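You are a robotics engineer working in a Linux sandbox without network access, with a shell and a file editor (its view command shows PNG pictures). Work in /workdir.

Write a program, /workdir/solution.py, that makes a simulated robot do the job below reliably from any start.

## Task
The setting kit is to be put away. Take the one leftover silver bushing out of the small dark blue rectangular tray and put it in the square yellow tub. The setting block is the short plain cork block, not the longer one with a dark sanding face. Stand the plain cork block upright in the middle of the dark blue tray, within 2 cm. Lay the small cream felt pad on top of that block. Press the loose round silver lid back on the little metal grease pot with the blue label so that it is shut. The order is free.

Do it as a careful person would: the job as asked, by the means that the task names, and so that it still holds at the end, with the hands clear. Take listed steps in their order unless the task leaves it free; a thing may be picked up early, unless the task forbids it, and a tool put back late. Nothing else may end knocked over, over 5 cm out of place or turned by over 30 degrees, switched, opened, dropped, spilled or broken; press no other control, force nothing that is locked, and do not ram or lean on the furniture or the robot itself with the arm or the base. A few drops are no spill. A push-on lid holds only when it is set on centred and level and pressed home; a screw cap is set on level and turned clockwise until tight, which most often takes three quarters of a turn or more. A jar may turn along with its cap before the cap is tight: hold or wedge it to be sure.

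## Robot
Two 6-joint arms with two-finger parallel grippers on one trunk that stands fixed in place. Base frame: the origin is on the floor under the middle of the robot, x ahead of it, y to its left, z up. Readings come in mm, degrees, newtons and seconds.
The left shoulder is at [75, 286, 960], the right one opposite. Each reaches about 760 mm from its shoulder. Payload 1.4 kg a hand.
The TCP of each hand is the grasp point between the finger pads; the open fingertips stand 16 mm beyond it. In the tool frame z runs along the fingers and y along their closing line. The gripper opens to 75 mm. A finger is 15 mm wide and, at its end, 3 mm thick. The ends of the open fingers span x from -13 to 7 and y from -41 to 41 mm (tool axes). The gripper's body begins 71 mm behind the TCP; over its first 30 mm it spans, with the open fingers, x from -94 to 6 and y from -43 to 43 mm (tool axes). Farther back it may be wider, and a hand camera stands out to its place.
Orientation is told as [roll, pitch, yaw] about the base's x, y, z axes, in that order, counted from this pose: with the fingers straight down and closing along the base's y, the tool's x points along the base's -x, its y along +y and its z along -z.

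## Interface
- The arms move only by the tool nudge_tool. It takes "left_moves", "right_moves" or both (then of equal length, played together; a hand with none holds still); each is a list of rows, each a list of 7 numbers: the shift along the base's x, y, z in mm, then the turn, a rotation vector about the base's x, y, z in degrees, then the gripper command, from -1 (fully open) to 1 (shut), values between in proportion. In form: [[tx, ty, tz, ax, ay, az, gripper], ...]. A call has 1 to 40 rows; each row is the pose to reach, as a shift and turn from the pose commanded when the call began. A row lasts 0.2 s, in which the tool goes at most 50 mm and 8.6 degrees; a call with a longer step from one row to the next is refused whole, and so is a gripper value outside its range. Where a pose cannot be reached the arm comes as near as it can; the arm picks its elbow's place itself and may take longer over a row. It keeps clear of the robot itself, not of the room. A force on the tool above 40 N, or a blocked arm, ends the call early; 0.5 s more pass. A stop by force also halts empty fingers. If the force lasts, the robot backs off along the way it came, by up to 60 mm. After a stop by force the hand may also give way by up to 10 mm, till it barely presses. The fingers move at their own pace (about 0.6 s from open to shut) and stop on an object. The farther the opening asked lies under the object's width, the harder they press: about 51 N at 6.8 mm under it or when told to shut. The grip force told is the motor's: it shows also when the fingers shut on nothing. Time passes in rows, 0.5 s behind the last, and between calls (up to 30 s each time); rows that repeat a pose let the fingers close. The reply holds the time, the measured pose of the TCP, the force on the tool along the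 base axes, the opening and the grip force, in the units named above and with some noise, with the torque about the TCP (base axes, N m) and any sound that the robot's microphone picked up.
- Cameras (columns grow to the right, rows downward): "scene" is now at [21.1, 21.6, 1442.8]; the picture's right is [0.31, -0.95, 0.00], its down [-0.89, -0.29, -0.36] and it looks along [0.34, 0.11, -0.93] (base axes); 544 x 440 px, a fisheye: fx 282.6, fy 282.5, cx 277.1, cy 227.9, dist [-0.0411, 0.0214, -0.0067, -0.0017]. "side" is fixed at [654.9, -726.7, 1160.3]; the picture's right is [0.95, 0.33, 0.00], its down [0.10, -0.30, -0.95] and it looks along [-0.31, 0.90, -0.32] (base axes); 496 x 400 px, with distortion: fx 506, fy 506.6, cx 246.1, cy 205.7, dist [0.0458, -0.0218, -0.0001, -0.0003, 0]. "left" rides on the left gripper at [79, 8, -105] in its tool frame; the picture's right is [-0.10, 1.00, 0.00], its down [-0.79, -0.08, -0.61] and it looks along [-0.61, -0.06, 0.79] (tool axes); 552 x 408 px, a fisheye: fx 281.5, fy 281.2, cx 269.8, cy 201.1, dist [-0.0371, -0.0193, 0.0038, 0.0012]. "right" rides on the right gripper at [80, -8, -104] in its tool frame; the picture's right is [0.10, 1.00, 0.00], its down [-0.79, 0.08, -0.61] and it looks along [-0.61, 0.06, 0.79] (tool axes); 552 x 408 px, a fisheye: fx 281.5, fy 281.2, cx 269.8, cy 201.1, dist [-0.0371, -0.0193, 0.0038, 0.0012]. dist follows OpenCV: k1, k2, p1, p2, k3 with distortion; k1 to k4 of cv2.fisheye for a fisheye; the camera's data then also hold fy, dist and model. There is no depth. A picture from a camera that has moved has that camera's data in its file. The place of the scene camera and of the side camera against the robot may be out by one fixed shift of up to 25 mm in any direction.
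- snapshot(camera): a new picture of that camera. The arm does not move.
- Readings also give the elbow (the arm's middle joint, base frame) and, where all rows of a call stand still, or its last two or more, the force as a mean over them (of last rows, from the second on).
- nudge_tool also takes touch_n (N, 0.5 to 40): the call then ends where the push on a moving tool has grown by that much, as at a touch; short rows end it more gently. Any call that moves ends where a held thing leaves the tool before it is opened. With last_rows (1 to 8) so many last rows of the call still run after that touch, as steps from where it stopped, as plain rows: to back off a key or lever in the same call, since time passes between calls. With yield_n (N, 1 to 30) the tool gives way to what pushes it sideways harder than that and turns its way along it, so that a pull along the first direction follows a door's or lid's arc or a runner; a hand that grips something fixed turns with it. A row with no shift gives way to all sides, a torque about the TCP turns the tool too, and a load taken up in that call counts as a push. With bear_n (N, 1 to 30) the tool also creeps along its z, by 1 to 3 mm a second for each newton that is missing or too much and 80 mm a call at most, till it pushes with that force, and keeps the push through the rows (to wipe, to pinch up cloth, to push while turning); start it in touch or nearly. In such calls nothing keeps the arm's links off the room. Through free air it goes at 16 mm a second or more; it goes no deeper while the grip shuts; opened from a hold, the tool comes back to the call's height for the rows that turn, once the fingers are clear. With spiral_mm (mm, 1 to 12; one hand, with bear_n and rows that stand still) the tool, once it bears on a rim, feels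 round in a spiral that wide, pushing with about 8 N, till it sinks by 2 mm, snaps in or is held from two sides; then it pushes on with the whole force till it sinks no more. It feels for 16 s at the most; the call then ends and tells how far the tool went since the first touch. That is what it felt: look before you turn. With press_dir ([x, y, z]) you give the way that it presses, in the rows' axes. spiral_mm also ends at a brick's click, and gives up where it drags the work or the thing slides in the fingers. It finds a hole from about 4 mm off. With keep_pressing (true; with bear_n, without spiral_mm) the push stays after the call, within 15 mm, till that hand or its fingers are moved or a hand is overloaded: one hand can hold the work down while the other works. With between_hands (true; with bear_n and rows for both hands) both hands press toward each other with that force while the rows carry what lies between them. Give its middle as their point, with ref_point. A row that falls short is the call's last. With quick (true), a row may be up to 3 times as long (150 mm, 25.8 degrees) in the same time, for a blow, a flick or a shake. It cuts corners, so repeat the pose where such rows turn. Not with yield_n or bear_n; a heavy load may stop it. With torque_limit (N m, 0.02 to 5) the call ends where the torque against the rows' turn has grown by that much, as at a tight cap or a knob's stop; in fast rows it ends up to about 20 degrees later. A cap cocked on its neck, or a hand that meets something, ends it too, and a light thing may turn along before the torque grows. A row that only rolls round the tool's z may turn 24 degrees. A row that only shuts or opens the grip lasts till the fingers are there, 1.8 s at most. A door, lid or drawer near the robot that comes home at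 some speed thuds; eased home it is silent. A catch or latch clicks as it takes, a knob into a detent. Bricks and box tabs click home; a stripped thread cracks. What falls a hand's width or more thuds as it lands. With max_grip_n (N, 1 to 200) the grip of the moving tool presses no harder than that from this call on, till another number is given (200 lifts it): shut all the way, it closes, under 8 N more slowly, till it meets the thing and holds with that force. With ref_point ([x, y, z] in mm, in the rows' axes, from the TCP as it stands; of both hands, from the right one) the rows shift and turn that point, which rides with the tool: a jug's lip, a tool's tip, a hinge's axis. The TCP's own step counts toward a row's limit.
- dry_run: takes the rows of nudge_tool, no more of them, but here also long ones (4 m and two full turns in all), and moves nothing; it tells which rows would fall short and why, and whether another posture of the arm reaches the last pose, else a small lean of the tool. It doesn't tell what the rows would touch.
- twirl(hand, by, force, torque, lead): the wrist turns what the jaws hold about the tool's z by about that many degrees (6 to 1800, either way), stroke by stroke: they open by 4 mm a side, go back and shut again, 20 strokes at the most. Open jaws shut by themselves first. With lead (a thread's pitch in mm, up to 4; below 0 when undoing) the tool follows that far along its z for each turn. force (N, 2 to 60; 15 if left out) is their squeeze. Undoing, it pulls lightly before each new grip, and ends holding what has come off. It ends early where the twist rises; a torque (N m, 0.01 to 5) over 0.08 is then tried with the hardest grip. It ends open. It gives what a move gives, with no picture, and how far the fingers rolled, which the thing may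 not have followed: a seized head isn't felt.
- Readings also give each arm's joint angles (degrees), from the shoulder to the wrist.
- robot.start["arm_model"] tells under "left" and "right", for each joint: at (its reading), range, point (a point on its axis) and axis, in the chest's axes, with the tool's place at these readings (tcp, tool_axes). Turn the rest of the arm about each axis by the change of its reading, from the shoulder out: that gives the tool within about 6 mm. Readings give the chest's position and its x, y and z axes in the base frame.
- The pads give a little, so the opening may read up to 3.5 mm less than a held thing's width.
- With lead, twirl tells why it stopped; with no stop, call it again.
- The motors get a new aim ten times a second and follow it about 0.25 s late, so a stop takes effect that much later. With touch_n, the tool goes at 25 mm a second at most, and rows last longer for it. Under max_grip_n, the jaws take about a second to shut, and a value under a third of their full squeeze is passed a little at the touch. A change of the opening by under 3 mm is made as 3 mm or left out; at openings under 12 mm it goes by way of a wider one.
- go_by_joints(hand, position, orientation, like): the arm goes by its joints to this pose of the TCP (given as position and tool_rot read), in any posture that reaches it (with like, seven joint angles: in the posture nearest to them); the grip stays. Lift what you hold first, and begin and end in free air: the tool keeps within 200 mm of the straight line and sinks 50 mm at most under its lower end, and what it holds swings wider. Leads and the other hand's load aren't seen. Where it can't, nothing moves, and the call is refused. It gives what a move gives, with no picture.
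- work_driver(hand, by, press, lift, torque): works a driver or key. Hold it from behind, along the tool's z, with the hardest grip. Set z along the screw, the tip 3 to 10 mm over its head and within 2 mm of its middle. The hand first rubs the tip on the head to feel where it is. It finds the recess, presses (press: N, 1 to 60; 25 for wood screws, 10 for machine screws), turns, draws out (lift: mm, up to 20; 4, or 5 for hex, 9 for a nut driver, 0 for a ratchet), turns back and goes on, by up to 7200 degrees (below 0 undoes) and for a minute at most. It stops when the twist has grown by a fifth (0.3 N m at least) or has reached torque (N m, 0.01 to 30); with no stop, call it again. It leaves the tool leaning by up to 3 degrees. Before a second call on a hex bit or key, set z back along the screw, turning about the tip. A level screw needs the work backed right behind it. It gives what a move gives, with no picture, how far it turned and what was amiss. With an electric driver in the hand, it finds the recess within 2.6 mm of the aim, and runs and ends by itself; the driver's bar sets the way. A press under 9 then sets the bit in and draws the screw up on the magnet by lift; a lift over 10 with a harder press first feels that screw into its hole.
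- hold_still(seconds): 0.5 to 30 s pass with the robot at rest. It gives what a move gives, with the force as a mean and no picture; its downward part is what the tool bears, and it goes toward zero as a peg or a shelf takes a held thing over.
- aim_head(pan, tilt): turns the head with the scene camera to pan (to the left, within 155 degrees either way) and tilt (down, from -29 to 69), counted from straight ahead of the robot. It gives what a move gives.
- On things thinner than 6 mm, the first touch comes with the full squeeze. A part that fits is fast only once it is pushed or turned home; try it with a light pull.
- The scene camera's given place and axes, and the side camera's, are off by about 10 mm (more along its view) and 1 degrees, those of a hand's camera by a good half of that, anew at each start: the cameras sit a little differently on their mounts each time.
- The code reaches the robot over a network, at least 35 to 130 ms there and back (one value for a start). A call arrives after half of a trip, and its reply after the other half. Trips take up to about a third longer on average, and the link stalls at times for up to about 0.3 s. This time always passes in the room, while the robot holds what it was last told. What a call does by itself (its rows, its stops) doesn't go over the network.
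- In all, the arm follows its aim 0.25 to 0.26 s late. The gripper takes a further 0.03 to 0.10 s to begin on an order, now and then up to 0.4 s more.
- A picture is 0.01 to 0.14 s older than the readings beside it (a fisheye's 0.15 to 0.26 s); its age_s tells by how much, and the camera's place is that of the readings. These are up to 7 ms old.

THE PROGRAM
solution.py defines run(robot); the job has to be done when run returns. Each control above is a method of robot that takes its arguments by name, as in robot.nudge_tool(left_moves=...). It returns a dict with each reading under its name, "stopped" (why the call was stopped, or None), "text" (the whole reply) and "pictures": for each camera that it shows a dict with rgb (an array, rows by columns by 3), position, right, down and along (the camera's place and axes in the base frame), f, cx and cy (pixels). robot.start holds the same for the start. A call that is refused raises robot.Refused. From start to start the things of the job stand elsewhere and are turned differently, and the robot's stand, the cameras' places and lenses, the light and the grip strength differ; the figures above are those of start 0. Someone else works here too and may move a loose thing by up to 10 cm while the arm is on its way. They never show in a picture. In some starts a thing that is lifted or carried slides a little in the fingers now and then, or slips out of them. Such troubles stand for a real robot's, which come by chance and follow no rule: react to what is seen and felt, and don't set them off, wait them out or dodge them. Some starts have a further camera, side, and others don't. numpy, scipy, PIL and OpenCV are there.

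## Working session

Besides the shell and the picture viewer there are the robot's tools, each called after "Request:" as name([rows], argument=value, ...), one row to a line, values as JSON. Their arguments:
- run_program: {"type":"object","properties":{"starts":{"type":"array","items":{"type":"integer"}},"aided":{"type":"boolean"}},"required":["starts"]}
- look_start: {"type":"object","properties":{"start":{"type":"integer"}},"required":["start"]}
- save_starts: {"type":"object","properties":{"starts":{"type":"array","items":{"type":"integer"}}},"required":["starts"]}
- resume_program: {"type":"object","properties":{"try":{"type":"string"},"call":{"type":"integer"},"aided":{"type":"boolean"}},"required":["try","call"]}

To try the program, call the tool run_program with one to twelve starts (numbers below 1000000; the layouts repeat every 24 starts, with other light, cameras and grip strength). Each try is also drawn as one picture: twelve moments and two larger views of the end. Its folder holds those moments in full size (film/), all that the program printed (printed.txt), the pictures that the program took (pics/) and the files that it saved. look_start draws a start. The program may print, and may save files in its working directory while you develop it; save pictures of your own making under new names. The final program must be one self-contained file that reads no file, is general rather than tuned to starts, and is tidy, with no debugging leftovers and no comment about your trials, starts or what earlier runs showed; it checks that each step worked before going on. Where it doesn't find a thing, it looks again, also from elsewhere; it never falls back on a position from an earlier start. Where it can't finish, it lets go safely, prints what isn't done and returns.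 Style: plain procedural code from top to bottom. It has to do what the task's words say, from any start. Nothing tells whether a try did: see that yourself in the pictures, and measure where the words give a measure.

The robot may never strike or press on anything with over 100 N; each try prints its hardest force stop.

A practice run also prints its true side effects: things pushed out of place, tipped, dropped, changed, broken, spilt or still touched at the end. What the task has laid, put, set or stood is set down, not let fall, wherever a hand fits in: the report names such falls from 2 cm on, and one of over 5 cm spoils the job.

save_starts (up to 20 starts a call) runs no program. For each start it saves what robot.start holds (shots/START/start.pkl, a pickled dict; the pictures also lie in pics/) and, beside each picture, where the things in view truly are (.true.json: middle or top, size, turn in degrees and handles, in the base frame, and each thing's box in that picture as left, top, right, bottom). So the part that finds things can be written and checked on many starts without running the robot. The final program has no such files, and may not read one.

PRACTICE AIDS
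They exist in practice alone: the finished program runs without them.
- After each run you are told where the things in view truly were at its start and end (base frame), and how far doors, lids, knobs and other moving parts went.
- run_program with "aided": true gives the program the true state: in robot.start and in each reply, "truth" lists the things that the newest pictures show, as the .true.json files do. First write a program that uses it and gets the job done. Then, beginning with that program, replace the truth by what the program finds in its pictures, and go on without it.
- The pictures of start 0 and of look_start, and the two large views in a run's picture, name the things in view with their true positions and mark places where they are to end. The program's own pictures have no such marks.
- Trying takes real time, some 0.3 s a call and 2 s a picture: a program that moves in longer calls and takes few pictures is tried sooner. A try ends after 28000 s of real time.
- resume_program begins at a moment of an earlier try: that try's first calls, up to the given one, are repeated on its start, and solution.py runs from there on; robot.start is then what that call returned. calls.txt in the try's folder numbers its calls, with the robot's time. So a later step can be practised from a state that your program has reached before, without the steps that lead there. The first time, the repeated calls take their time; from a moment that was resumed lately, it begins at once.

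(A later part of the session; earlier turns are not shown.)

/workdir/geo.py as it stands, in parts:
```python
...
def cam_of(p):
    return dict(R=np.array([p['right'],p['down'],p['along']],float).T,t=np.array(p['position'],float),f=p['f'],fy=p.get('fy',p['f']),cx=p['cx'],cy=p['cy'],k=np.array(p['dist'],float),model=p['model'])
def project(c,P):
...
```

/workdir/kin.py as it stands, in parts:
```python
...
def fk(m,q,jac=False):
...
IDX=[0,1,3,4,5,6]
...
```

View /tmp/m.png

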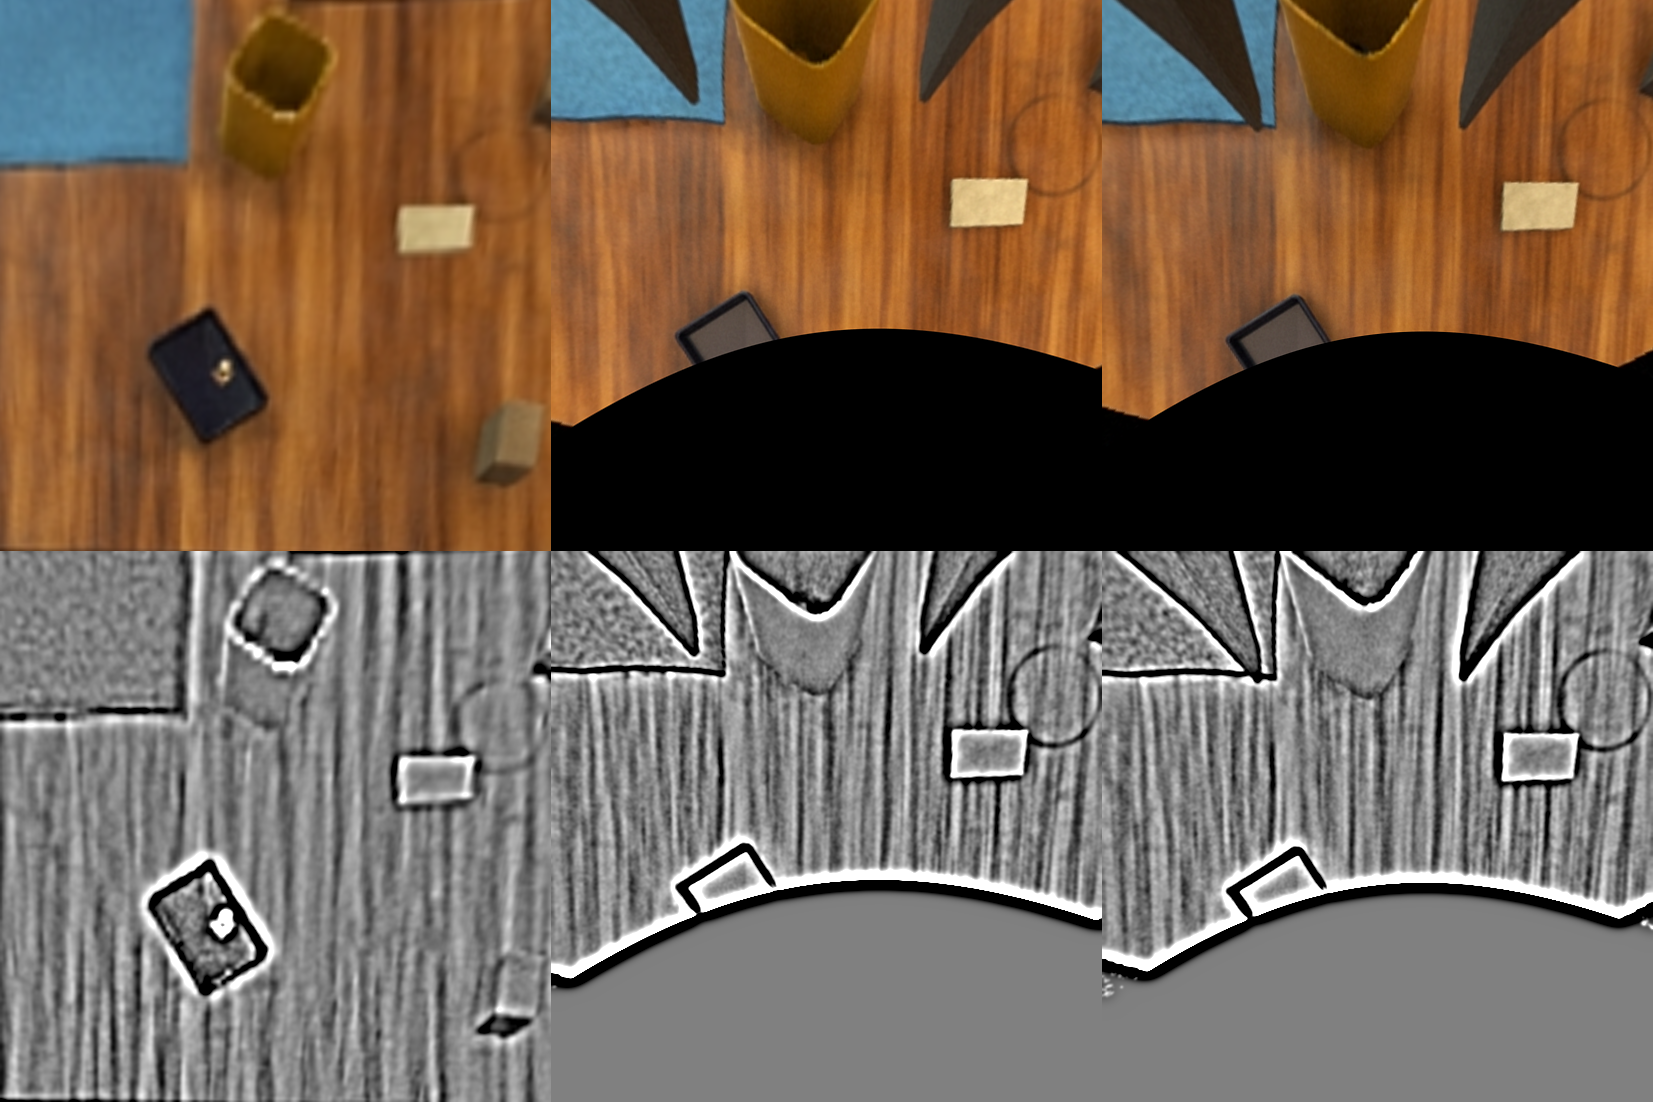

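```bash
cd /workdir; cat > ba.py <<'E'
import pickle,sys,numpy as np,cv2,time
from geo import *
from kin import fk
np.set_printoptions(precision=2,suppress=True,linewidth=200)
Z0=760.
GX=np.arange(240,860,1.0);GY=np.arange(-560,560,1.0)
GRID=np.stack([*np.meshgrid(GX,GY,indexing='ij'),np.full((len(GX),len(GY)),Z0)],-1).astype(np.float32)
def posed(v):
    c=dict(v['c0']);c['R']=Rot.from_rotvec(v['x'][:3]).as_matrix()@c['R'];c['t']=c['t']+v['x'][3:];return c
def woodmask(rgb):
    f=cv2.GaussianBlur(rgb.astype(np.float32),(0,0),1.0)
    R,G,B=f[...,0],f[...,1],f[...,2]
    return ((R>1.2*G)&(R>1.4*B)&(R>55)&(R<250)).astype(np.uint8)
def grain(v):
    c=posed(v);uv=project(c,GRID[::4,::4]).astype(np.float32)
    uv=cv2.warpAffine(uv,np.array([[.25,0,0],[0,.25,0]]),(len(GY),len(GX)),flags=cv2.INTER_LINEAR|cv2.WARP_INVERSE_MAP,borderMode=cv2.BORDER_REPLICATE)
    g=np.log(v['rgb'][...,:2].astype(np.float32).sum(-1)+20)
    m=cv2.erode(woodmask(v['rgb']),np.ones((5,5),np.uint8),borderValue=0)
    g=cv2.remap(g,uv[...,0],uv[...,1],cv2.INTER_CUBIC);m=cv2.remap(m,uv[...,0],uv[...,1],cv2.INTER_NEAREST).astype(np.float32)
    d=np.linalg.norm(GRID-c['t'].astype(np.float32),axis=-1)
    m*=(d<2.1*(c['t'][2]-Z0))
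    nb=lambda s:cv2.GaussianBlur(g*m,(0,0),s)/(cv2.GaussianBlur(m,(0,0),s)+1e-4)
    v['g']=np.clip(nb(1.0)-nb(5),-.15,.15)*m;v['m']=m;v['cg']=c
def match(a,b,rx,ry,hx=24,hy=14):
    both=cv2.boxFilter(a['m']*b['m'],-1,(2*hy+1,2*hx+1))
    out=[]
    for i in range(hx+rx,len(GX)-hx-rx,hx):
        for j in range(hy+ry,len(GY)-hy-ry,2*hy):
            if both[i,j]<.85: continue
            T=a['g'][i-hx:i+hx+1,j-hy:j+hy+1]
            if T.std()<.008: continue
            s=cv2.matchTemplate(b['g'][i-hx-rx:i+hx+rx+1,j-hy-ry:j+hy+ry+1],T,cv2.TM_CCOEFF_NORMED)
            u,w=np.unravel_index(s.argmax(),s.shape)
            if s[u,w]<.75 or w in(0,2*ry) or u<2 or u>2*rx-2: continue
            # ridge profile
            rows=s[u-2:u+3];k=np.clip(rows[:,max(w-1,1):min(w+2,2*ry)].argmax(1)+max(w-1,1),1,2*ry-1);n=np.arange(5)
            l,m_,r=rows[n,k-1],rows[n,k],rows[n,k+1]
            cv=np.maximum(2*m_-l-r,1e-4);dy=(r-l)/2/cv;pk=m_+cv*dy*dy/2
            p2=np.polyfit(n-2,pk,2);p1=np.polyfit(n-2,k+dy,1)
            if p2[0]>-1e-5: continue
            dx=np.clip(-p2[1]/2/p2[0],-2,2)
            sig=np.sqrt((1.01-pk[2])/30)
            sx=np.hypot(sig/np.sqrt(-2*p2[0]),.3);sy=np.hypot(sig/np.sqrt(cv[2]),.1)
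            P=GRID[i,j].astype(float);Q=P+[u+dx-rx,np.polyval(p1,dx)-ry,0]
            out.append(np.r_[(P-a['cg']['t'])@a['cg']['R'],(Q-b['cg']['t'])@b['cg']['R'],1/sx,0,-p1[0]/sy,1/sy])
    return np.array(out).reshape(-1,10)
def skew(a):
    z=np.zeros(len(a));return np.stack([np.stack([z,-a[:,2],a[:,1]],1),np.stack([a[:,2],z,-a[:,0]],1),np.stack([-a[:,1],a[:,0],z],1)],1)
def hit(c,r,z=Z0):
    d=r@c['R'].T;d=d*((z-c['t'][2])/d[:,2:]);A=np.zeros((len(d),2,3));A[:,0,0]=A[:,1,1]=1;A[:,:,2]=-d[:,:2]/d[:,2:]
    return (c['t']+d)[:,:2],np.concatenate([-A@skew(d),A],2)
def solve(V,links,K,it=6,extra=None):
    n=len(V);Ki=np.linalg.inv(K)
    for k in range(it):
        x=np.concatenate([v['x'] for v in V]);H=Ki.copy();g=-Ki@x;C=[posed(v) for v in V];st=[]
        for a,b,m in links:
            pa,Ja=hit(C[a],m[:,:3]);pb,Jb=hit(C[b],m[:,3:6]);W=m[:,6:].reshape(-1,2,2)
            r=(W@(pa-pb)[...,None])[...,0];J=(W@np.concatenate([Ja,-Jb],2))
            sc=max(1.5,12/2**k)
            w=1/(1+(r**2).sum(1)/sc**2/2)/3
            idx=np.r_[6*a:6*a+6,6*b:6*b+6]
            H[np.ix_(idx,idx)]+=np.einsum('n,nij,nik->jk',w,J,J);g[idx]-=np.einsum('n,nij,ni->j',w,J,r);st.append(r)
        x=x+np.linalg.solve(H,g)
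        for i,v in enumerate(V): v['x']=x[6*i:6*i+6]
    return np.vstack(st) if st else None,np.linalg.inv(H)
def basis(M,v):
    p,A,J=fk(M[v['hand']],v['q'],True)
    w=J[3:]/200;t=J[:3]+np.cross(w.T,v['c0']['t']-p).T
    B=np.vstack([w,t])
    lever=np.array([np.linalg.norm(J[2,i]) for i in range(6)])/400
    mount=np.kron(np.eye(2),A)*np.r_[[np.radians(.7)]*3,[4]*3]
    return np.hstack([B*np.radians(2),B*lever*np.radians(1),mount]),B
def prior(V):
    n=len(V);K=np.zeros((6*n,6*n))
    for i,a in enumerate(V):
        for j,b in enumerate(V):
            if a['hand']!=b['hand']: continue
            if a['hand']=='scene': k=np.diag(np.r_[[np.radians(1)]*3,[10]*3]**2)
            else:
                k=a['B']@b['B'].T
                k=k+np.exp(-np.sum((a['q']-b['q'])**2)/2/40**2)*a['J']@b['J'].T*np.radians(.5)**2
                if i==j: k=k+a['J']@a['J'].T*np.radians(.3)**2+np.diag(np.r_[[np.radians(.1)]*3,[.3]*3]**2)
            K[6*i:6*i+6,6*j:6*j+6]=k
    return K
def process(run):
    L=pickle.load(open(run+'/log.pkl','rb'));M=L[0][1]['arm_model']
    V=[];links=[];last=None
    for t,r,cmd in L:
        if 'left_position' in r: last=r
        h=t.split()[0]
        if h not in('left','right','scene'): continue
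        p=r['pictures'][h];v=dict(hand=h,c0=cam_of(p),rgb=p['rgb'],x=np.zeros(6),tag=t,read=last,cmd=cmd.get(h))
        if h!='scene':
            v['q']=np.array(last[h+'_joint angles']);v['B'],v['J']=basis(M,v)
        V.append(v)
    return V,M,L
if __name__=='__main__':
  for run in sys.argv[1:]:
    A,M,L=process(run);A=A[1:];V=[];links=[]
    t0=time.time()
    for v in A:
        V.append(v);K=prior(V);n=len(V)-1
        if n: v['x']=K[-6:,:-6]@np.linalg.solve(K[:-6,:-6],np.concatenate([u['x'] for u in V[:-1]]))
        x0=v['x'].copy()
        for rep,(rx,ry) in enumerate(((20,20),(8,4))):
            grain(v)
            ov=[(u['m'][::4,::4]*v['m'][::4,::4]).sum()*16*(u['hand']==v['hand'] or n>36) for u in V[:-1]]
            links=[l for l in links if l[1]!=n]
            cand=[i for i in np.argsort(ov)[::-1] if ov[i]>4000]
            for i in cand[:2]+cand[2::3][:5]:
                if np.abs(posed(V[i])['R']-V[i]['cg']['R']).max()>.004: grain(V[i])
                m=match(V[i],v,rx,ry)
                if len(m)>3: links.append((i,n,m))
            r,C=solve(V,links,K)
        nm=sum(len(l[2]) for l in links if l[1]==n)
        v['info']=(nm,x0)
    print(run,time.time()-t0,np.median(np.abs(r),0),np.median(1/np.vstack([l[2] for l in links])[:,[6,9]],0))
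    for v in V: v.pop('g');v.pop('m')
    pickle.dump((V,links,M,C),open(run+'/ba.pkl','wb'))
E
python3 ba.py runs/004_start2 && python3 -c "
import pickle,numpy as np
np.set_printoptions(precision=1,suppress=True,linewidth=200)
V,links,M,C=pickle.load(open('runs/004_start2/ba.pkl','rb'))
s=np.sqrt(np.diag(C)).reshape(-1,6)
u=np.r_[[57.3]*3,1,1,1]
for i,v in enumerate(V[:32]):
    print(v['hand'][0],v['info'][0],v['x']*u,(v['x']-v['info'][1])*u,s[i]*u,np.round(v['q'][[0,1,3,4,5,6]]).astype(int))
"
```

```text
runs/004_start2 45.699373722076416 [0.43 0.32] [0.5  0.13]
r 0 [ -2.5   3.7   1.4   1.4  15.  -18. ] [ -2.5   3.7   1.4   1.4  15.  -18. ] [0.  0.  0.1 1.2 1.3 0.7] [20 48 52 72 92 20]
r 62 [ -2.4   3.7   1.3   2.2  14.3 -15.2] [ -2.4   3.7   1.3   2.2  14.3 -15.2] [0.  0.  0.1 1.1 1.3 0.6] [21 49 57 67 92 20]
r 282 [ -2.3   3.8   1.5   2.1  17.4 -16.2] [ 0.6 -6.7  2.2 13.1 21.9 23.7] [0.  0.  0.1 1.2 1.3 0.6] [19 47 59 68 92 18]
r 0 [ -1.4   4.    1.4 -12.   36.5 -20. ] [ -0.9  -1.1   2.4 -10.2  33.3  11.7] [0.  0.  0.1 1.2 1.7 0.6] [  5  52  43  79  72 -70]
r 85 [ -1.4   4.2   1.4 -11.5  36.4 -18.4] [-0.9 -1.   2.4 -7.5 33.3 13.1] [0.  0.  0.1 1.2 1.7 0.5] [  5  52  50  73  72 -70]
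r 182 [ -1.4   4.2   1.4 -11.1  37.7 -19.7] [-0.7 -3.1  2.6 -4.5 32.1 17.8] [0.  0.  0.1 1.2 1.8 0.6] [  3  52  46  76  72 -71]
r 68 [ -1.6   3.7   1.4   3.6  29.2 -18.1] [ 0.6 -2.1  2.6  3.1 25.2  2.5] [0.  0.  0.1 1.3 1.6 0.7] [ 12  15 107  58  89 -61]
r 336 [ -1.7   3.6   1.4   3.6  29.1 -16.2] [ 0.2 -0.5  2.7  0.6 28.2 -8.1] [0.  0.  0.1 1.3 1.6 0.6] [ 12  16 110  53  89 -61]
r 398 [ -1.6   3.5   1.6   3.4  31.3 -17.4] [-0.  -0.3  2.6  3.  30.3 -8.4] [0.  0.  0.1 1.3 1.6 0.6] [ 12  17 107  56  89 -62]
r 346 [ -1.5   3.6   1.7   7.5  18.  -18.3] [-0.1 -0.9  2.  -7.4 24.2 -8.5] [0.  0.  0.1 1.2 1.3 0.7] [11 29 85 62 92 30]
r 367 [ -1.6   3.9   1.6   7.3  18.2 -15.5] [ -0.3  -0.1   1.8 -10.1  24.8  -0.7] [0.  0.  0.1 1.2 1.3 0.6] [11 31 88 57 92 30]
r 341 [ -1.6   3.8   1.6   6.5  18.8 -16.7] [ -0.2  -0.2   1.6 -13.3  23.9   0.2] [0.  0.  0.1 1.2 1.3 0.6] [11 34 81 62 92 30]
r 83 [ -3.2   2.8   1.4  11.6   7.5 -16.5] [ -0.3  -0.4   0.5 -10.2  -2.7  -1.2] [0.  0.  0.1 1.3 1.2 0.6] [34 22 97 52 96 33]
r 345 [ -3.2   2.8   1.3  11.5   7.4 -15. ] [-0.1 -0.3  0.7  6.1  4.8 -7.4] [0.  0.  0.1 1.3 1.2 0.6] [ 34  22 101  46  96  33]
r 602 [ -3.1   2.9   1.4  11.7   9.3 -16. ] [-0.1 -0.2  0.9  5.6  7.6 -9.1] [0.  0.  0.1 1.3 1.2 0.6] [ 32  19 103  48  96  32]
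r 394 [ -3.5   2.5   1.1   2.4  15.4 -14.1] [-0.5 -0.3  0.8  5.5  4.  -6.2] [0.  0.  0.1 1.2 1.3 0.6] [ 36  19 102  49  82 -38]
r 410 [ -3.5   2.4   1.2   2.   16.  -12.2] [-0.2 -0.3  1.2  5.5 13.4 -6. ] [0.  0.  0.1 1.2 1.3 0.6] [ 36  20 105  44  82 -38]
r 369 [ -3.5   2.5   1.2   2.9  16.  -13.8] [-0.2 -0.1  1.2  5.5 14.5 -8.5] [0.  0.  0.1 1.3 1.3 0.6] [ 36  17 106  46  82 -38]
r 253 [ -3.    2.9   1.5  -7.9  20.  -18.2] [-0.3 -0.3  1.2  1.6 15.6 -6.2] [0.  0.  0.1 1.2 1.4 0.7] [ 28  34  74  68  80 -68]
r 273 [ -3.    2.9   1.5  -7.8  20.2 -16.9] [-0.2 -0.1  1.3  0.7 19.4 -6.4] [0.  0.  0.1 1.2 1.4 0.6] [ 28  35  77  63  80 -68]
r 416 [ -3.    2.8   1.3  -8.   18.3 -17.6] [-0.1 -0.2  1.   1.1 17.9 -7.2] [0.  0.  0.1 1.1 1.5 0.7] [ 28  37  70  68  80 -67]
r 484 [ -1.2   4.    1.5   0.4  34.  -18.9] [ 0.1 -0.1  0.9  5.1 27.6 -8.8] [0.  0.  0.1 1.3 1.7 0.7] [  5  33  76  68  86 -52]
r 597 [ -1.2   4.    1.5   0.1  34.8 -17.2] [ 0.  -0.   0.9  3.9 25.8 -5.8] [0.  0.  0.1 1.3 1.7 0.6] [  5  33  80  63  86 -52]
r 738 [ -1.2   3.9   1.3  -0.   32.6 -18.1] [ 0.  -0.2  0.7  3.9 22.1 -6.3] [0.  0.  0.1 1.3 1.7 0.7] [  6  34  77  66  86 -52]
r 482 [ -3.1   2.8   1.3  12.    1.5 -18.5] [-0.2 -0.4  0.9  3.1  7.  -5. ] [0.  0.  0.1 1.3 1.1 0.6] [ 34  22  98  54 100  61]
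r 566 [ -3.1   2.8   1.3  12.1   1.7 -17. ] [-0.1 -0.2  1.   1.2 10.1 -3.3] [0.  0.  0.1 1.3 1.1 0.5] [ 34  22 102  49 100  61]
r 605 [ -3.2   2.7   1.3  12.1   1.1 -17.9] [-0.1 -0.2  1.   0.4 10.  -3.8] [0.  0.  0.1 1.3 1.1 0.6] [ 35  22  99  53 101  61]
r 736 [ -1.5   3.8   1.4  11.8  22.5 -16.5] [-0.2 -0.3  0.9  4.7 18.2 -5.3] [0.  0.  0.1 1.3 1.4 0.7] [ 8 23 96 61 90  7]
r 947 [ -1.4   3.7   1.4  11.6  22.1 -16.3] [-0.1 -0.2  0.1  3.1 13.3 -3.8] [0.  0.  0.1 1.3 1.4 0.7] [ 8 23 96 61 90  8]
r 1006 [ -1.4   3.7   1.4  11.5  22.2 -16.3] [-0.1 -0.2  0.1  1.8 12.7 -2.8] [0.  0.  0.1 1.3 1.4 0.7] [ 8 23 96 62 90  8]
r 1019 [ -1.4   3.7   1.4  11.5  22.1 -16.3] [-0.1 -0.1  0.2  0.7 12.3 -1.7] [0.  0.  0.1 1.3 1.4 0.7] [ 8 23 96 62 90  8]
r 1012 [ -1.4   3.7   1.4  11.5  22.2 -16.3] [-0.1 -0.1  0.2 -0.3 11.9 -0.8] [0.  0.  0.1 1.3 1.4 0.7] [ 8 23 96 62 90  8]
```

```bash
cd /workdir; (python3 ba.py runs/004_start12 & python3 ba.py runs/004_start15; wait); cat > fitm.py <<'E'
import pickle,numpy as np
from geo import *
from kin import fk,IDX,D
from ba import posed
from scipy.optimize import least_squares
np.set_printoptions(precision=2,suppress=True,linewidth=200)
for run in (2,12,15):
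  V,links,M,C=pickle.load(open(f'runs/004_start{run}/ba.pkl','rb'))
  for h in('right','left'):
    W=[v for v in V if v['hand']==h][:28];m=M[h]
    pre=[]
    for v in W:
        p,A,J=fk(m,v['q'],True);c=v['c0']
        qc=None
        # gravity torque proxies
        lev=-J[2]/400
        f=np.array(v['read'][h+'_ft_force']);mo=np.array(v['read'][h+'_moment'])
        tau=J[:3].T@f/1000+J[3:].T@mo/200
        pre.append((p,A,lev,A.T@(c['t']-p),A.T@c['R'],posed(v),tau))
    def model(x,v,pr,mode):
        p,A,lev,tc,Rc,_,tau=pr
        dq=x[:6].copy()
        if mode>=1: dq[1:3]+=x[15:17]*(lev[1:3]-np.mean([k[2][1:3] for k in pre],0))
        if mode>=2: dq+=x[17:23]*tau
        q=v['q'].copy();q[IDX]+=dq
        p2,A2=fk(m,q)
        G=Rot.from_euler('z',x[12],degrees=True).as_matrix()
        return G@(p2+A2@(tc+x[6:9]))+[x[13],x[14],0],G@A2@Rot.from_rotvec(np.radians(x[9:12])).as_matrix()@Rc,p2-p
    for mode in(0,1,2):
        def res(x):
            r=[]
            for v,pr in zip(W,pre):
                t,R,_=model(x,v,pr,mode)
                r.append(np.r_[np.degrees(Rot.from_matrix(pr[5]['R']@R.T).as_rotvec())*5,pr[5]['t']-t])
            return np.r_[np.ravel(r),x[:6]/3,x[6:9]/5,x[9:12]/.7,x[12]/5,x[13:15]/50,x[15:17]/3,x[17:]/1]
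        o=least_squares(res,np.zeros(23));x=o.x
        r=o.fun[:6*len(W)].reshape(-1,6)/[5,5,5,1,1,1]
        print(run,h,mode,'rms',r.std(0),'dq',x[:6],'mount',x[6:12],'g',x[12:15],'flex',x[15:17],x[17:] if mode==2 else '')
    print('   tcp err',np.mean([model(x,v,pr,2)[2] for v,pr in zip(W,pre)],0),np.std([model(x,v,pr,2)[2] for v,pr in zip(W,pre)],0))
E
python3 fitm.py
```

```text
runs/004_start12 49.47617053985596 [0.42 0.31] [0.46 0.13]
runs/004_start15 65.73293113708496 [0.36 0.27] [0.43 0.12]
2 right 0 rms [0.2  0.16 0.11 3.53 4.73 2.12] dq [ 0.31 -0.57 -1.53  6.36  0.94  0.21] mount [-7.2   4.92 33.78  0.1  -0.07 -0.1 ] g [1.27 6.16 7.8 ] flex [0. 0.] 
2 right 1 rms [0.12 0.31 0.11 3.3  4.11 2.18] dq [ 0.08 -1.58 -0.49  6.24  0.92 -0.41] mount [-6.82  4.61 35.51  0.09  0.02 -0.12] g [ 0.89 10.   13.86] flex [1.1 7.4] 
2 right 2 rms [0.14 0.31 0.1  3.23 4.12 2.07] dq [ 0.07 -1.58 -0.6   6.38  0.94 -0.42] mount [-6.76  4.59 36.04  0.09  0.   -0.12] g [ 0.88  9.99 13.92] flex [1.12 7.21] [ 0.06  0.1  -0.01 -0.06  1.16 -0.05]
   tcp err [-19.59  -9.75  13.71] [2.54 4.48 2.29]
2 left 0 rms [0.23 0.16 0.15 3.87 3.73 1.48] dq [-0.58 -1.27  0.33  4.87 -1.29 -0.66] mount [-1.96  3.34 15.88  0.1  -0.87 -0.15] g [ 0.85 12.77 -8.3 ] flex [0. 0.] 
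2 left 1 rms [0.15 0.3  0.15 3.08 3.19 1.82] dq [-0.62 -1.75  0.67  4.91 -1.31 -0.76] mount [-1.45  3.8  17.09  0.07 -0.74 -0.15] g [ 0.9  14.09 -9.95] flex [-0.26  9.15] 
2 left 2 rms [0.16 0.27 0.17 2.63 2.61 1.98] dq [-0.61 -2.22  4.52  1.51 -1.31 -0.62] mount [-4.06  4.3   3.37  0.03 -0.75 -0.16] g [  0.74  16.4  -11.04] flex [-0.88  8.44] [ 0.5  -0.5   0.54 -0.35  0.15  0.21]
   tcp err [-23.13  12.47  -5.45] [3.18 6.28 2.72]
12 right 0 rms [0.26 0.22 0.13 5.37 6.13 2.2 ] dq [ 0.98 -1.32 -3.53  9.3  -0.18  2.88] mount [ 1.25 -5.62 52.84  0.24 -0.19  0.33] g [2.88 2.7  0.75] flex [0. 0.] 
12 right 1 rms [0.3  0.4  0.13 4.49 5.5  2.59] dq [ 0.94 -2.09 -2.4   8.86 -0.19  2.82] mount [ 0.89 -5.69 52.99  0.24 -0.13  0.34] g [2.88 4.69 1.84] flex [-0.07 10.81] 
12 right 2 rms [0.31 0.43 0.12 4.5  5.03 2.76] dq [ 0.92 -2.39 -0.44  7.17 -0.19  2.78] mount [-0.39 -6.04 46.49  0.26 -0.11  0.36] g [2.89 5.42 2.75] flex [-0.67 11.98] [ 0.44 -0.28  0.41 -0.21  0.06  0.11]
   tcp err [-27.12   0.03  18.16] [4.08 6.52 3.03]
12 left 0 rms [0. 0. 0. 0. 0. 0.] dq [ 0.  0.  0. -0.  0.  0.] mount [-0. -0.  0.  0.  0.  0.] g [-0. -0.  0.] flex [0. 0.] 
12 left 1 rms [0. 0. 0. 0. 0. 0.] dq [ 0.  0.  0. -0.  0.  0.] mount [-0. -0.  0. -0.  0.  0.] g [-0. -0.  0.] flex [-0. -0.] 
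12 left 2 rms [0. 0. 0. 0. 0. 0.] dq [ 0.  0.  0. -0.  0.  0.] mount [-0. -0.  0. -0.  0.  0.] g [-0. -0.  0.] flex [-0. -0.] [-0. -0.  0. -0. -0.  0.]
   tcp err [ 0. -0. -0.] [0. 0. 0.]
15 right 0 rms [0.21 0.09 0.18 4.16 4.76 1.57] dq [ 0.53 -0.79  0.15 -3.06 -1.47  0.8 ] mount [-11.27  -1.99  29.     0.24  -0.46   0.19] g [ 1.16 -7.35  6.65] flex [0. 0.] 
15 right 1 rms [0.19 0.16 0.18 4.26 4.45 1.63] dq [ 0.46 -1.72  0.62 -2.64 -1.6   0.7 ] mount [-10.62  -1.72  32.74   0.38  -0.43   0.17] g [ 1.11 -4.9   8.15] flex [ 1.47 -0.11] 
15 right 2 rms [0.21 0.18 0.15 4.14 4.44 1.65] dq [ 0.46 -1.75  0.73 -2.69 -1.6   0.73] mount [-10.76  -1.6   32.54   0.37  -0.47   0.16] g [ 1.14 -4.71  7.94] flex [ 1.4  -0.11] [ 0.19 -0.08  0.11 -0.04  0.78  0.06]
   tcp err [ 4.89 11.74  9.33] [1.53 1.25 0.76]
15 left 0 rms [0.22 0.41 0.12 4.89 5.85 1.48] dq [-1.22 -0.79 -8.84 16.37 -2.16 -0.65] mount [ 2.57 -4.11 61.72 -0.05  0.06  0.16] g [ 1.76 29.56 -6.86] flex [0. 0.] 
15 left 1 rms [0.21 0.51 0.12 4.34 5.22 1.93] dq [-1.33 -1.53 -6.51 14.62 -2.1  -0.91] mount [ 2.41 -4.53 56.03  0.03  0.25  0.19] g [ 1.95 31.47 -9.57] flex [-0.91 12.48] 
15 left 2 rms [0.26 0.48 0.12 4.26 5.15 1.68] dq [-1.34 -1.55 -6.53 14.59 -2.12 -0.96] mount [ 2.52 -4.5  55.99 -0.    0.28  0.18] g [ 1.99 31.48 -9.94] flex [-1.5  13.08] [ 0.16  0.28 -0.07  0.1   0.86 -0.43]
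   tcp err [-26.18  14.24  42.  ] [6.13 7.94 2.82]
```

```bash
cd /workdir; python3 - <<'E'
import re
s=open('ba.py').read()
s=s.replace("""out.append(np.r_[(P-a['cg']['t'])@a['cg']['R'],(Q-b['cg']['t'])@b['cg']['R'],1/sx,0,-p1[0]/sy,1/sy])""",
"""d=Q-b['cg']['t'];W=np.array([[1/sx,0],[-p1[0]/sy,1/sy]])@np.c_[np.eye(2),-d[:2]/d[2]]@b['cg']['R']*np.linalg.norm(d)
            out.append(np.r_[(P-a['cg']['t'])@a['cg']['R'],W.ravel()])""").replace("reshape(-1,10)","reshape(-1,9)")
s=s.replace("""pa,Ja=hit(C[a],m[:,:3]);pb,Jb=hit(C[b],m[:,3:6]);W=m[:,6:].reshape(-1,2,2)
            r=(W@(pa-pb)[...,None])[...,0];J=(W@np.concatenate([Ja,-Jb],2))""",
"""pa,Ja=hit(C[a],m[:,:3]);d=np.c_[pa,np.full(len(pa),Z0)]-C[b]['t'];l=np.linalg.norm(d,axis=1)[:,None,None]
            W=m[:,3:].reshape(-1,2,3)@C[b]['R'].T/l
            r=(W@d[...,None]);W=W-r*d[:,None,:]/l**2;r=r[...,0]
            J=np.concatenate([W[...,:2]@Ja,W@skew(d),-W],2)""")
s=s.replace(",np.median(1/np.vstack([l[2] for l in links])[:,[6,9]],0)","")
s=s.replace("return ((R>1.2*G)&(R>1.4*B)&(R>55)&(R<250))","return ((R>1.12*G)&(R>1.3*B)&(R>45)&(R<252))")
open('ba.py','w').write(s)
import pickle,cv2,numpy as np
L=pickle.load(open('runs/004_start12/log.pkl','rb'))
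P=[r['pictures'][t] for t,r,_ in L if t in('left',)]
Q=[r['pictures'][t] for t,r,_ in L if t in('right',)]
print({k:v for k,v in P[0].items() if k!='rgb'})
cv2.imwrite('/tmp/m.png',np.hstack([P[0]['rgb'],P[10]['rgb'],Q[10]['rgb']])[:,:,::-1])
E
grep -c . runs/004_start12/printed.txt; grep -i -E "reach|stop" runs/004_start12/printed.txt | head -5
```

```text
{'position': array([ 366.4,  227.7, 1015.3]), 'right': array([0.9706, 0.2402, 0.017 ]), 'down': array([ 0.1529, -0.6693,  0.7271]), 'along': array([ 0.186 , -0.7031, -0.6863]), 'f': 281.5, 'cx': 269.8, 'cy': 201.1, 'fy': 281.2, 'dist': array([-0.0371, -0.0193,  0.0038,  0.0012]), 'model': 'fisheye', 'age_s': 0.204}
84
```

View /tmp/m.png

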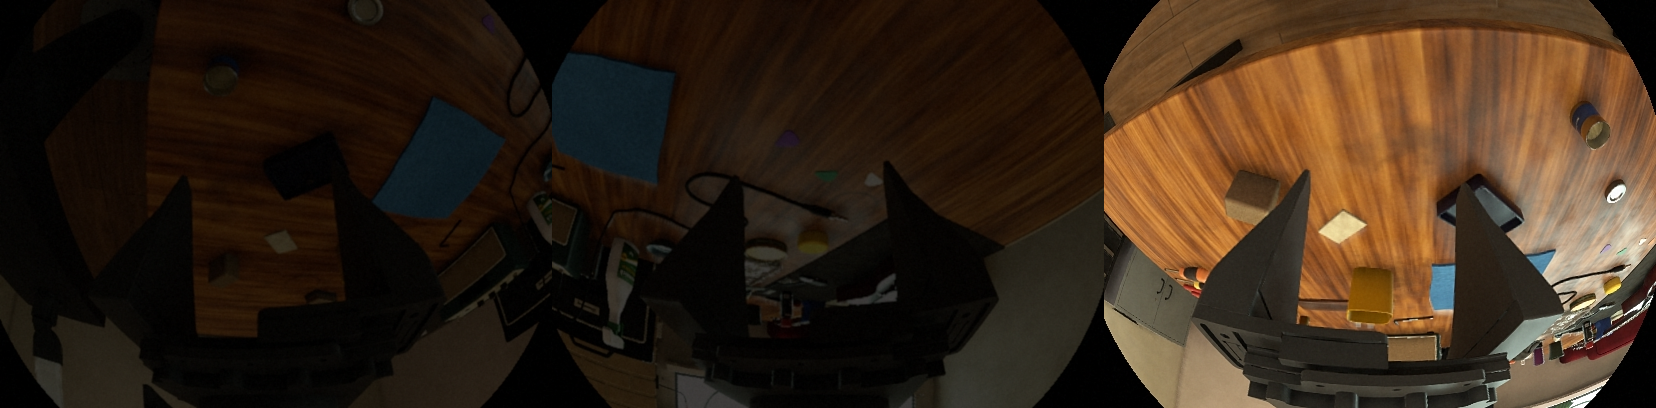

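Request:
save_starts(starts=[40,41,42,43,44,45,46,47,48,49,50,51,52,53,54,55,56,57,58,59])

```text
shots/40: start.pkl, pics/000_scene.true.json, pics/000_right.true.json, pics/000_left.true.json, pics/000_side.true.json
shots/41: start.pkl, pics/000_scene.true.json, pics/000_right.true.json, pics/000_left.true.json, pics/000_side.true.json
shots/42: start.pkl, pics/000_scene.true.json, pics/000_right.true.json, pics/000_left.true.json, pics/000_side.true.json
shots/43: start.pkl, pics/000_scene.true.json, pics/000_right.true.json, pics/000_left.true.json, pics/000_side.true.json
shots/44: start.pkl, pics/000_scene.true.json, pics/000_right.true.json, pics/000_left.true.json, pics/000_side.true.json
shots/45: start.pkl, pics/000_scene.true.json, pics/000_right.true.json, pics/000_left.true.json, pics/000_side.true.json
shots/46: start.pkl, pics/000_scene.true.json, pics/000_right.true.json, pics/000_left.true.json, pics/000_side.true.json
shots/47: start.pkl, pics/000_scene.true.json, pics/000_right.true.json, pics/000_left.true.json, pics/000_side.true.json
shots/48: start.pkl, pics/000_scene.true.json, pics/000_right.true.json, pics/000_left.true.json, pics/000_side.true.json
shots/49: start.pkl, pics/000_scene.true.json, pics/000_right.true.json, pics/000_left.true.json, pics/000_side.true.json
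shots/50: start.pkl, pics/000_scene.true.json, pics/000_right.true.json, pics/000_left.true.json, pics/000_side.true.json
shots/51: start.pkl, pics/000_scene.true.json, pics/000_right.true.json, pics/000_left.true.json, pics/000_side.true.json
shots/52: start.pkl, pics/000_scene.true.json, pics/000_right.true.json, pics/000_left.true.json, pics/000_side.true.json
shots/53: start.pkl, pics/000_scene.true.json, pics/000_right.true.json, pics/000_left.true.json, pics/000_side.true.json
shots/54: start.pkl, pics/000_scene.true.json, pics/000_right.true.json, pics/000_left.true.json, pics/000_side.true.json
shots/55: start.pkl, pics/000_scene.true.json, pics/000_right.true.json, pics/000_left.true.json, pics/000_side.true.json
shots/56: start.pkl, pics/000_scene.true.json, pics/000_right.true.json, pics/000_left.true.json, pics/000_side.true.json
shots/57: start.pkl, pics/000_scene.true.json, pics/000_right.true.json, pics/000_left.true.json, pics/000_side.true.json
shots/58: start.pkl, pics/000_scene.true.json, pics/000_right.true.json, pics/000_left.true.json, pics/000_side.true.json
shots/59: start.pkl, pics/000_scene.true.json, pics/000_right.true.json, pics/000_left.true.json, pics/000_side.true.json
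```

Request:
save_starts(starts=[60,61,62,63,64,65,66,67,68,69,70,71,72,73,74,75,76,77,78,79])

```text
shots/60: start.pkl, pics/000_scene.true.json, pics/000_right.true.json, pics/000_left.true.json, pics/000_side.true.json
shots/61: start.pkl, pics/000_scene.true.json, pics/000_right.true.json, pics/000_left.true.json, pics/000_side.true.json
shots/62: start.pkl, pics/000_scene.true.json, pics/000_right.true.json, pics/000_left.true.json, pics/000_side.true.json
shots/63: start.pkl, pics/000_scene.true.json, pics/000_right.true.json, pics/000_left.true.json, pics/000_side.true.json
shots/64: start.pkl, pics/000_scene.true.json, pics/000_right.true.json, pics/000_left.true.json, pics/000_side.true.json
shots/65: start.pkl, pics/000_scene.true.json, pics/000_right.true.json, pics/000_left.true.json, pics/000_side.true.json
shots/66: start.pkl, pics/000_scene.true.json, pics/000_right.true.json, pics/000_left.true.json, pics/000_side.true.json
shots/67: start.pkl, pics/000_scene.true.json, pics/000_right.true.json, pics/000_left.true.json, pics/000_side.true.json
shots/68: start.pkl, pics/000_scene.true.json, pics/000_right.true.json, pics/000_left.true.json, pics/000_side.true.json
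shots/69: start.pkl, pics/000_scene.true.json, pics/000_right.true.json, pics/000_left.true.json, pics/000_side.true.json
shots/70: start.pkl, pics/000_scene.true.json, pics/000_right.true.json, pics/000_left.true.json, pics/000_side.true.json
shots/71: start.pkl, pics/000_scene.true.json, pics/000_right.true.json, pics/000_left.true.json, pics/000_side.true.json
shots/72: start.pkl, pics/000_scene.true.json, pics/000_right.true.json, pics/000_left.true.json, pics/000_side.true.json
shots/73: start.pkl, pics/000_scene.true.json, pics/000_right.true.json, pics/000_left.true.json, pics/000_side.true.json
shots/74: start.pkl, pics/000_scene.true.json, pics/000_right.true.json, pics/000_left.true.json, pics/000_side.true.json
shots/75: start.pkl, pics/000_scene.true.json, pics/000_right.true.json, pics/000_left.true.json, pics/000_side.true.json
shots/76: start.pkl, pics/000_scene.true.json, pics/000_right.true.json, pics/000_left.true.json, pics/000_side.true.json
shots/77: start.pkl, pics/000_scene.true.json, pics/000_right.true.json, pics/000_left.true.json, pics/000_side.true.json
shots/78: start.pkl, pics/000_scene.true.json, pics/000_right.true.json, pics/000_left.true.json, pics/000_side.true.json
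shots/79: start.pkl, pics/000_scene.true.json, pics/000_right.true.json, pics/000_left.true.json, pics/000_side.true.json
```

```bash
cd /workdir; cat > stats1.py <<'E'
import pickle,numpy as np,cv2,os
from geo import *
np.set_printoptions(precision=2,suppress=True,linewidth=200)
g=np.stack([*np.meshgrid(np.arange(330,560,4.),np.arange(-350,250,4.),indexing='ij')],-1);G=np.concatenate([g,np.full(g.shape[:2]+(1,),760.)],-1)
rows=[]
for s in range(80):
    st=pickle.load(open(f'shots/{s}/start.pkl','rb'))
    for cam in('scene','left','right'):
        p=st['pictures'][cam];uv=project(cam_of(p),G).astype(np.float32)
        im=cv2.remap(p['rgb'],uv[...,0],uv[...,1],cv2.INTER_LINEAR).reshape(-1,3).astype(float)
        w=im[(im[:,0]>1.25*im[:,1])&(im[:,0]>1.6*im[:,2])&(im[:,0]>12)]
        m=np.median(w,0)
        rows.append((s,cam,m[0],m[1]/m[0],m[2]/m[0],(w[:,0]>250).mean(),'side' in st['pictures'],p['rgb'].shape,p['f']))
for cam in('scene','left','right'):
    R=[r for r in rows if r[1]==cam]
    print(cam,set((r[7],r[8]) for r in R),sum(r[6] for r in R))
    for k,n in((2,'R'),(3,'G/R'),(4,'B/R'),(5,'sat')):
        o=sorted(R,key=lambda r:r[k]);f=lambda L:' '.join(f'{r[0]}:{r[k]:.2f}' for r in L)
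        print(' ',n,f(o[:6]),'| med',round(o[40][k],2),'|',f(o[-5:]))
E
python3 stats1.py
```

```text
scene {((440, 544, 3), 282.6)} 80
  R 26:104.00 5:106.00 50:106.00 74:107.00 75:107.00 1:110.00 | med 142.0 | 59:171.00 36:172.00 53:172.00 35:174.00 60:178.00
  G/R 21:0.58 18:0.59 62:0.60 28:0.60 56:0.60 10:0.60 | med 0.62 | 51:0.65 20:0.66 11:0.66 76:0.66 31:0.66
  B/R 62:0.29 43:0.29 33:0.29 12:0.29 55:0.29 48:0.29 | med 0.33 | 25:0.36 44:0.36 35:0.37 31:0.38 11:0.40
  sat 0:0.00 1:0.00 2:0.00 3:0.00 4:0.00 5:0.00 | med 0.0 | 75:0.00 76:0.00 77:0.00 78:0.00 79:0.00
left {((408, 552, 3), 281.5)} 80
  R 12:33.00 4:128.00 56:133.00 10:135.00 58:138.00 63:138.00 | med 156.0 | 50:181.00 68:185.00 7:186.00 24:202.00 46:230.00
  G/R 12:0.52 56:0.56 36:0.56 44:0.56 66:0.58 53:0.58 | med 0.61 | 52:0.65 8:0.65 27:0.65 0:0.66 3:0.66
  B/R 12:0.12 56:0.26 66:0.26 36:0.26 44:0.26 5:0.27 | med 0.3 | 52:0.33 0:0.33 27:0.33 3:0.35 67:0.35
  sat 0:0.00 1:0.00 2:0.00 3:0.00 4:0.00 5:0.00 | med 0.0 | 41:0.00 7:0.00 68:0.00 24:0.06 46:0.21
right {((408, 552, 3), 281.5)} 80
  R 45:127.00 32:130.00 39:133.00 53:134.00 11:137.00 46:138.00 | med 159.0 | 30:178.00 60:180.00 38:182.00 43:183.00 42:201.00
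  G/R 72:0.59 13:0.60 24:0.61 53:0.61 27:0.61 48:0.62 | med 0.65 | 63:0.67 15:0.68 43:0.68 8:0.69 39:0.73
  B/R 72:0.30 24:0.31 48:0.31 55:0.32 36:0.32 12:0.33 | med 0.36 | 63:0.40 8:0.40 15:0.40 43:0.40 39:0.47
  sat 0:0.00 1:0.00 2:0.00 3:0.00 4:0.00 5:0.00 | med 0.0 | 78:0.00 79:0.00 38:0.00 34:0.00 42:0.03
```

```bash
cd /workdir; python3 - <<'E'
s=open('ba.py').read()
s=s.replace("v=dict(hand=h,c0=cam_of(p),rgb=p['rgb'],","v=dict(hand=h,c0=cam_of(p),rgb=norm(p['rgb']),")
s=s.replace("def grain(v):","""def norm(rgb):
    f=rgb.astype(np.float32);b=cv2.GaussianBlur(f,(0,0),1.5)[::3,::3].reshape(-1,3)
    w=b[(b[:,0]>1.25*b[:,1])&(b[:,0]>1.6*b[:,2])&(b[:,0]>12)]
    return f*(150/np.median(w[:,0]))
def grain(v):""").replace("&(R<252)","")
open('ba.py','w').write(s)
E
export OMP_NUM_THREADS=1; (python3 ba.py runs/004_start12 runs/004_start2 & python3 ba.py runs/004_start15; wait); python3 fitm.py
```

```text
runs/004_start15 63.95331954956055 [0.37 0.32]
runs/004_start12 61.45091462135315 [0.54 0.4 ]
runs/004_start2 62.970019578933716 [0.48 0.4 ]
2 right 0 rms [0.18 0.15 0.11 0.6  0.8  0.96] dq [ 0.35  0.45 -0.44  4.06  0.98  0.13] mount [-3.46  3.95  7.68  0.02  0.05 -0.14] g [ 0.81 -2.11 -3.69] flex [0. 0.] 
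2 right 1 rms [0.17 0.11 0.11 0.62 0.73 0.97] dq [ 0.31  0.2  -0.3   4.15  0.98  0.06] mount [-3.31  3.94  8.62  0.02  0.07 -0.14] g [ 0.77 -1.26 -2.82] flex [0.56 0.38] 
2 right 2 rms [0.17 0.1  0.1  0.58 0.66 0.91] dq [ 0.31  0.24 -0.37  4.19  0.99  0.04] mount [-3.32  3.94  8.68  0.02  0.06 -0.15] g [ 0.75 -1.39 -2.74] flex [0.57 0.16] [ 0.23  0.06 -0.07  0.02  0.54  0.09]
   tcp err [-14.55  -6.17   0.94] [1.51 3.29 1.56]
2 left 0 rms [0.14 0.12 0.15 0.46 0.75 0.72] dq [-0.34  0.    1.13  2.64 -1.33 -0.66] mount [  1.39   3.7  -11.58   0.13  -0.79  -0.12] g [0.8  2.63 0.53] flex [0. 0.] 
2 left 1 rms [0.12 0.08 0.15 0.46 0.75 0.78] dq [-0.34 -0.16  1.23  2.68 -1.32 -0.64] mount [  1.47   3.77 -11.1    0.14  -0.77  -0.12] g [0.78 3.07 0.39] flex [0.42 0.5 ] 
2 left 2 rms [0.12 0.08 0.14 0.44 0.66 0.74] dq [-0.33  0.    1.    2.73 -1.33 -0.66] mount [  1.46   3.78 -11.15   0.14  -0.77  -0.12] g [0.8  2.43 0.55] flex [0.37 0.45] [ 0.19  0.05 -0.06  0.09  0.16  0.01]
   tcp err [-15.01   6.22  -3.81] [1.48 3.68 1.4 ]
12 right 0 rms [0.21 0.2  0.13 0.93 1.16 0.92] dq [-0.72  0.43 -0.1   3.73 -0.25  2.82] mount [-0.86 -4.41  8.2   0.26  0.06  0.35] g [-1.43 10.61  0.14] flex [0. 0.] 
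12 right 1 rms [0.21 0.18 0.13 0.81 1.08 0.98] dq [-0.72  0.28  0.05  3.72 -0.25  2.81] mount [-0.88 -4.41  8.53  0.26  0.07  0.35] g [-1.43 11.    0.28] flex [-0.02  2.33] 
12 right 2 rms [0.22 0.17 0.1  0.78 0.96 0.87] dq [-0.71  0.32  0.05  3.65 -0.26  2.82] mount [-0.96 -4.45  8.2   0.28  0.08  0.35] g [-1.42 10.77  0.13] flex [-0.28  2.11] [ 0.27  0.11 -0.05  0.08 -0.03  0.28]
   tcp err [-14.28  -7.18  -2.16] [2.51 3.57 1.63]
12 left 0 rms [0.25 0.16 0.13 0.54 0.68 0.65] dq [ 0.93 -0.38  0.05 -2.54  2.58  2.24] mount [-1.66  4.74 -1.79 -0.15 -0.12 -0.33] g [-2.03 -9.74  4.74] flex [0. 0.] 
12 left 1 rms [0.25 0.15 0.13 0.53 0.68 0.69] dq [ 0.93 -0.43  0.04 -2.48  2.58  2.25] mount [-1.62  4.74 -1.45 -0.14 -0.11 -0.33] g [-2.03 -9.66  4.71] flex [0.12 0.47] 
12 left 2 rms [0.24 0.14 0.1  0.42 0.62 0.66] dq [ 0.94 -0.36 -0.09 -2.37  2.56  2.24] mount [-1.85  4.61 -1.12 -0.12 -0.16 -0.33] g [ -2.02 -10.     4.79] flex [0.18 0.52] [ 0.26  0.07 -0.02  0.01  0.73 -0.04]
   tcp err [10.11 -5.5   2.86] [1.02 1.77 1.12]
15 right 0 rms [0.16 0.09 0.17 0.4  0.77 0.42] dq [ 0.1   0.09  0.06 -4.08 -1.43  1.02] mount [-9.82 -7.78  5.08  0.36 -0.27  0.42] g [ 0.19 -1.36 -1.04] flex [0. 0.] 
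15 right 1 rms [0.15 0.09 0.17 0.41 0.74 0.39] dq [ 0.08 -0.09  0.22 -4.08 -1.44  0.99] mount [-9.76 -7.63  5.47  0.36 -0.26  0.41] g [ 0.17 -0.81 -0.66] flex [ 0.29 -0.9 ] 
15 right 2 rms [0.15 0.09 0.15 0.38 0.6  0.38] dq [ 0.07 -0.13  0.2  -4.   -1.45  0.95] mount [-9.84 -7.63  5.89  0.36 -0.28  0.41] g [ 0.14 -0.79 -0.33] flex [ 0.34 -0.9 ] [ 0.31  0.01 -0.02  0.    0.15  0.16]
   tcp err [12.07 11.72  1.4 ] [1.74 1.99 1.5 ]
15 left 0 rms [0.22 0.4  0.12 0.94 0.98 1.06] dq [ 0.22  0.81 -2.21  7.89 -2.05 -0.99] mount [ 6.42 -4.62 -0.89  0.04  0.24  0.26] g [-0.45 -2.97  1.06] flex [0. 0.] 
15 left 1 rms [0.2  0.34 0.12 1.03 0.96 1.22] dq [ 0.22  0.62 -2.04  7.9  -2.06 -0.97] mount [ 6.37 -4.71 -0.47  0.03  0.26  0.27] g [-0.47 -2.39  0.94] flex [0.74 0.65] 
15 left 2 rms [0.23 0.3  0.12 1.02 0.9  1.04] dq [ 0.2   0.67 -2.19  7.96 -2.08 -1.03] mount [ 6.49 -4.67 -0.21 -0.    0.28  0.26] g [-0.42 -2.55  0.65] flex [0.47 0.67] [ 0.14  0.22 -0.14  0.17  0.43 -0.01]
   tcp err [-23.6    3.14   8.41] [1.8  6.44 2.65]
```

```bash
cd /workdir; python3 - <<'E'
import pickle,cv2,numpy as np
from geo import *
from kin import D
V,links,M,C=pickle.load(open('runs/004_start15/ba.pkl','rb'))
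W=[v for v in V if v['tag']=='right grip']
for v in W: print(v['read']['right_gripper_width'])
a=np.hstack([W[0]['rgb'][130:330,60:490],W[4]['rgb'][130:330,150:400]])
a=cv2.resize(np.clip(255*(a/255)**.6,0,255).astype(np.uint8),None,fx=2.4,fy=2.4,interpolation=cv2.INTER_CUBIC)
# side view with tool grid
out=[]
for s,h in((3,'left'),(9,'right')):
    st=pickle.load(open(f'shots/{s}/start.pkl','rb'));p=st['pictures']['side'];c=cam_of(p)
    P=np.array(st[h+'_position']);print(s,c['t'],P)
    y=(37.5 if h=='left' else -37.5)
    xs=np.arange(-120,40,.2);zs=np.arange(-110,40,.2)
    X,Z=np.meshgrid(xs,zs);G=np.stack([X,np.full_like(X,y),Z],-1)@D+P
    uv=project(c,G).astype(np.float32);im=cv2.remap(p['rgb'],uv[...,0],uv[...,1],cv2.INTER_CUBIC)
    im=np.clip(255*(im/255.)**.6,0,255).astype(np.uint8)
    im[::50]=im[::50]//2+[0,100,0];im[:,::50]=im[:,::50]//2+[0,100,0]
    out.append(im)
b=np.hstack(out);b=np.pad(b,((0,0),(0,a.shape[1]-b.shape[1]),(0,0)))
cv2.imwrite('/tmp/m.png',np.vstack([a,b])[:,:,::-1])
E
```

```text
75.0
56.0
38.1
19.0
0.0
3 [ 305.6  717.1 1093. ] [ 262.6   70.8 1022.1]
9 [ 264.9 -755.2 1252.1] [ 276.3 -187.2 1021.1]
```

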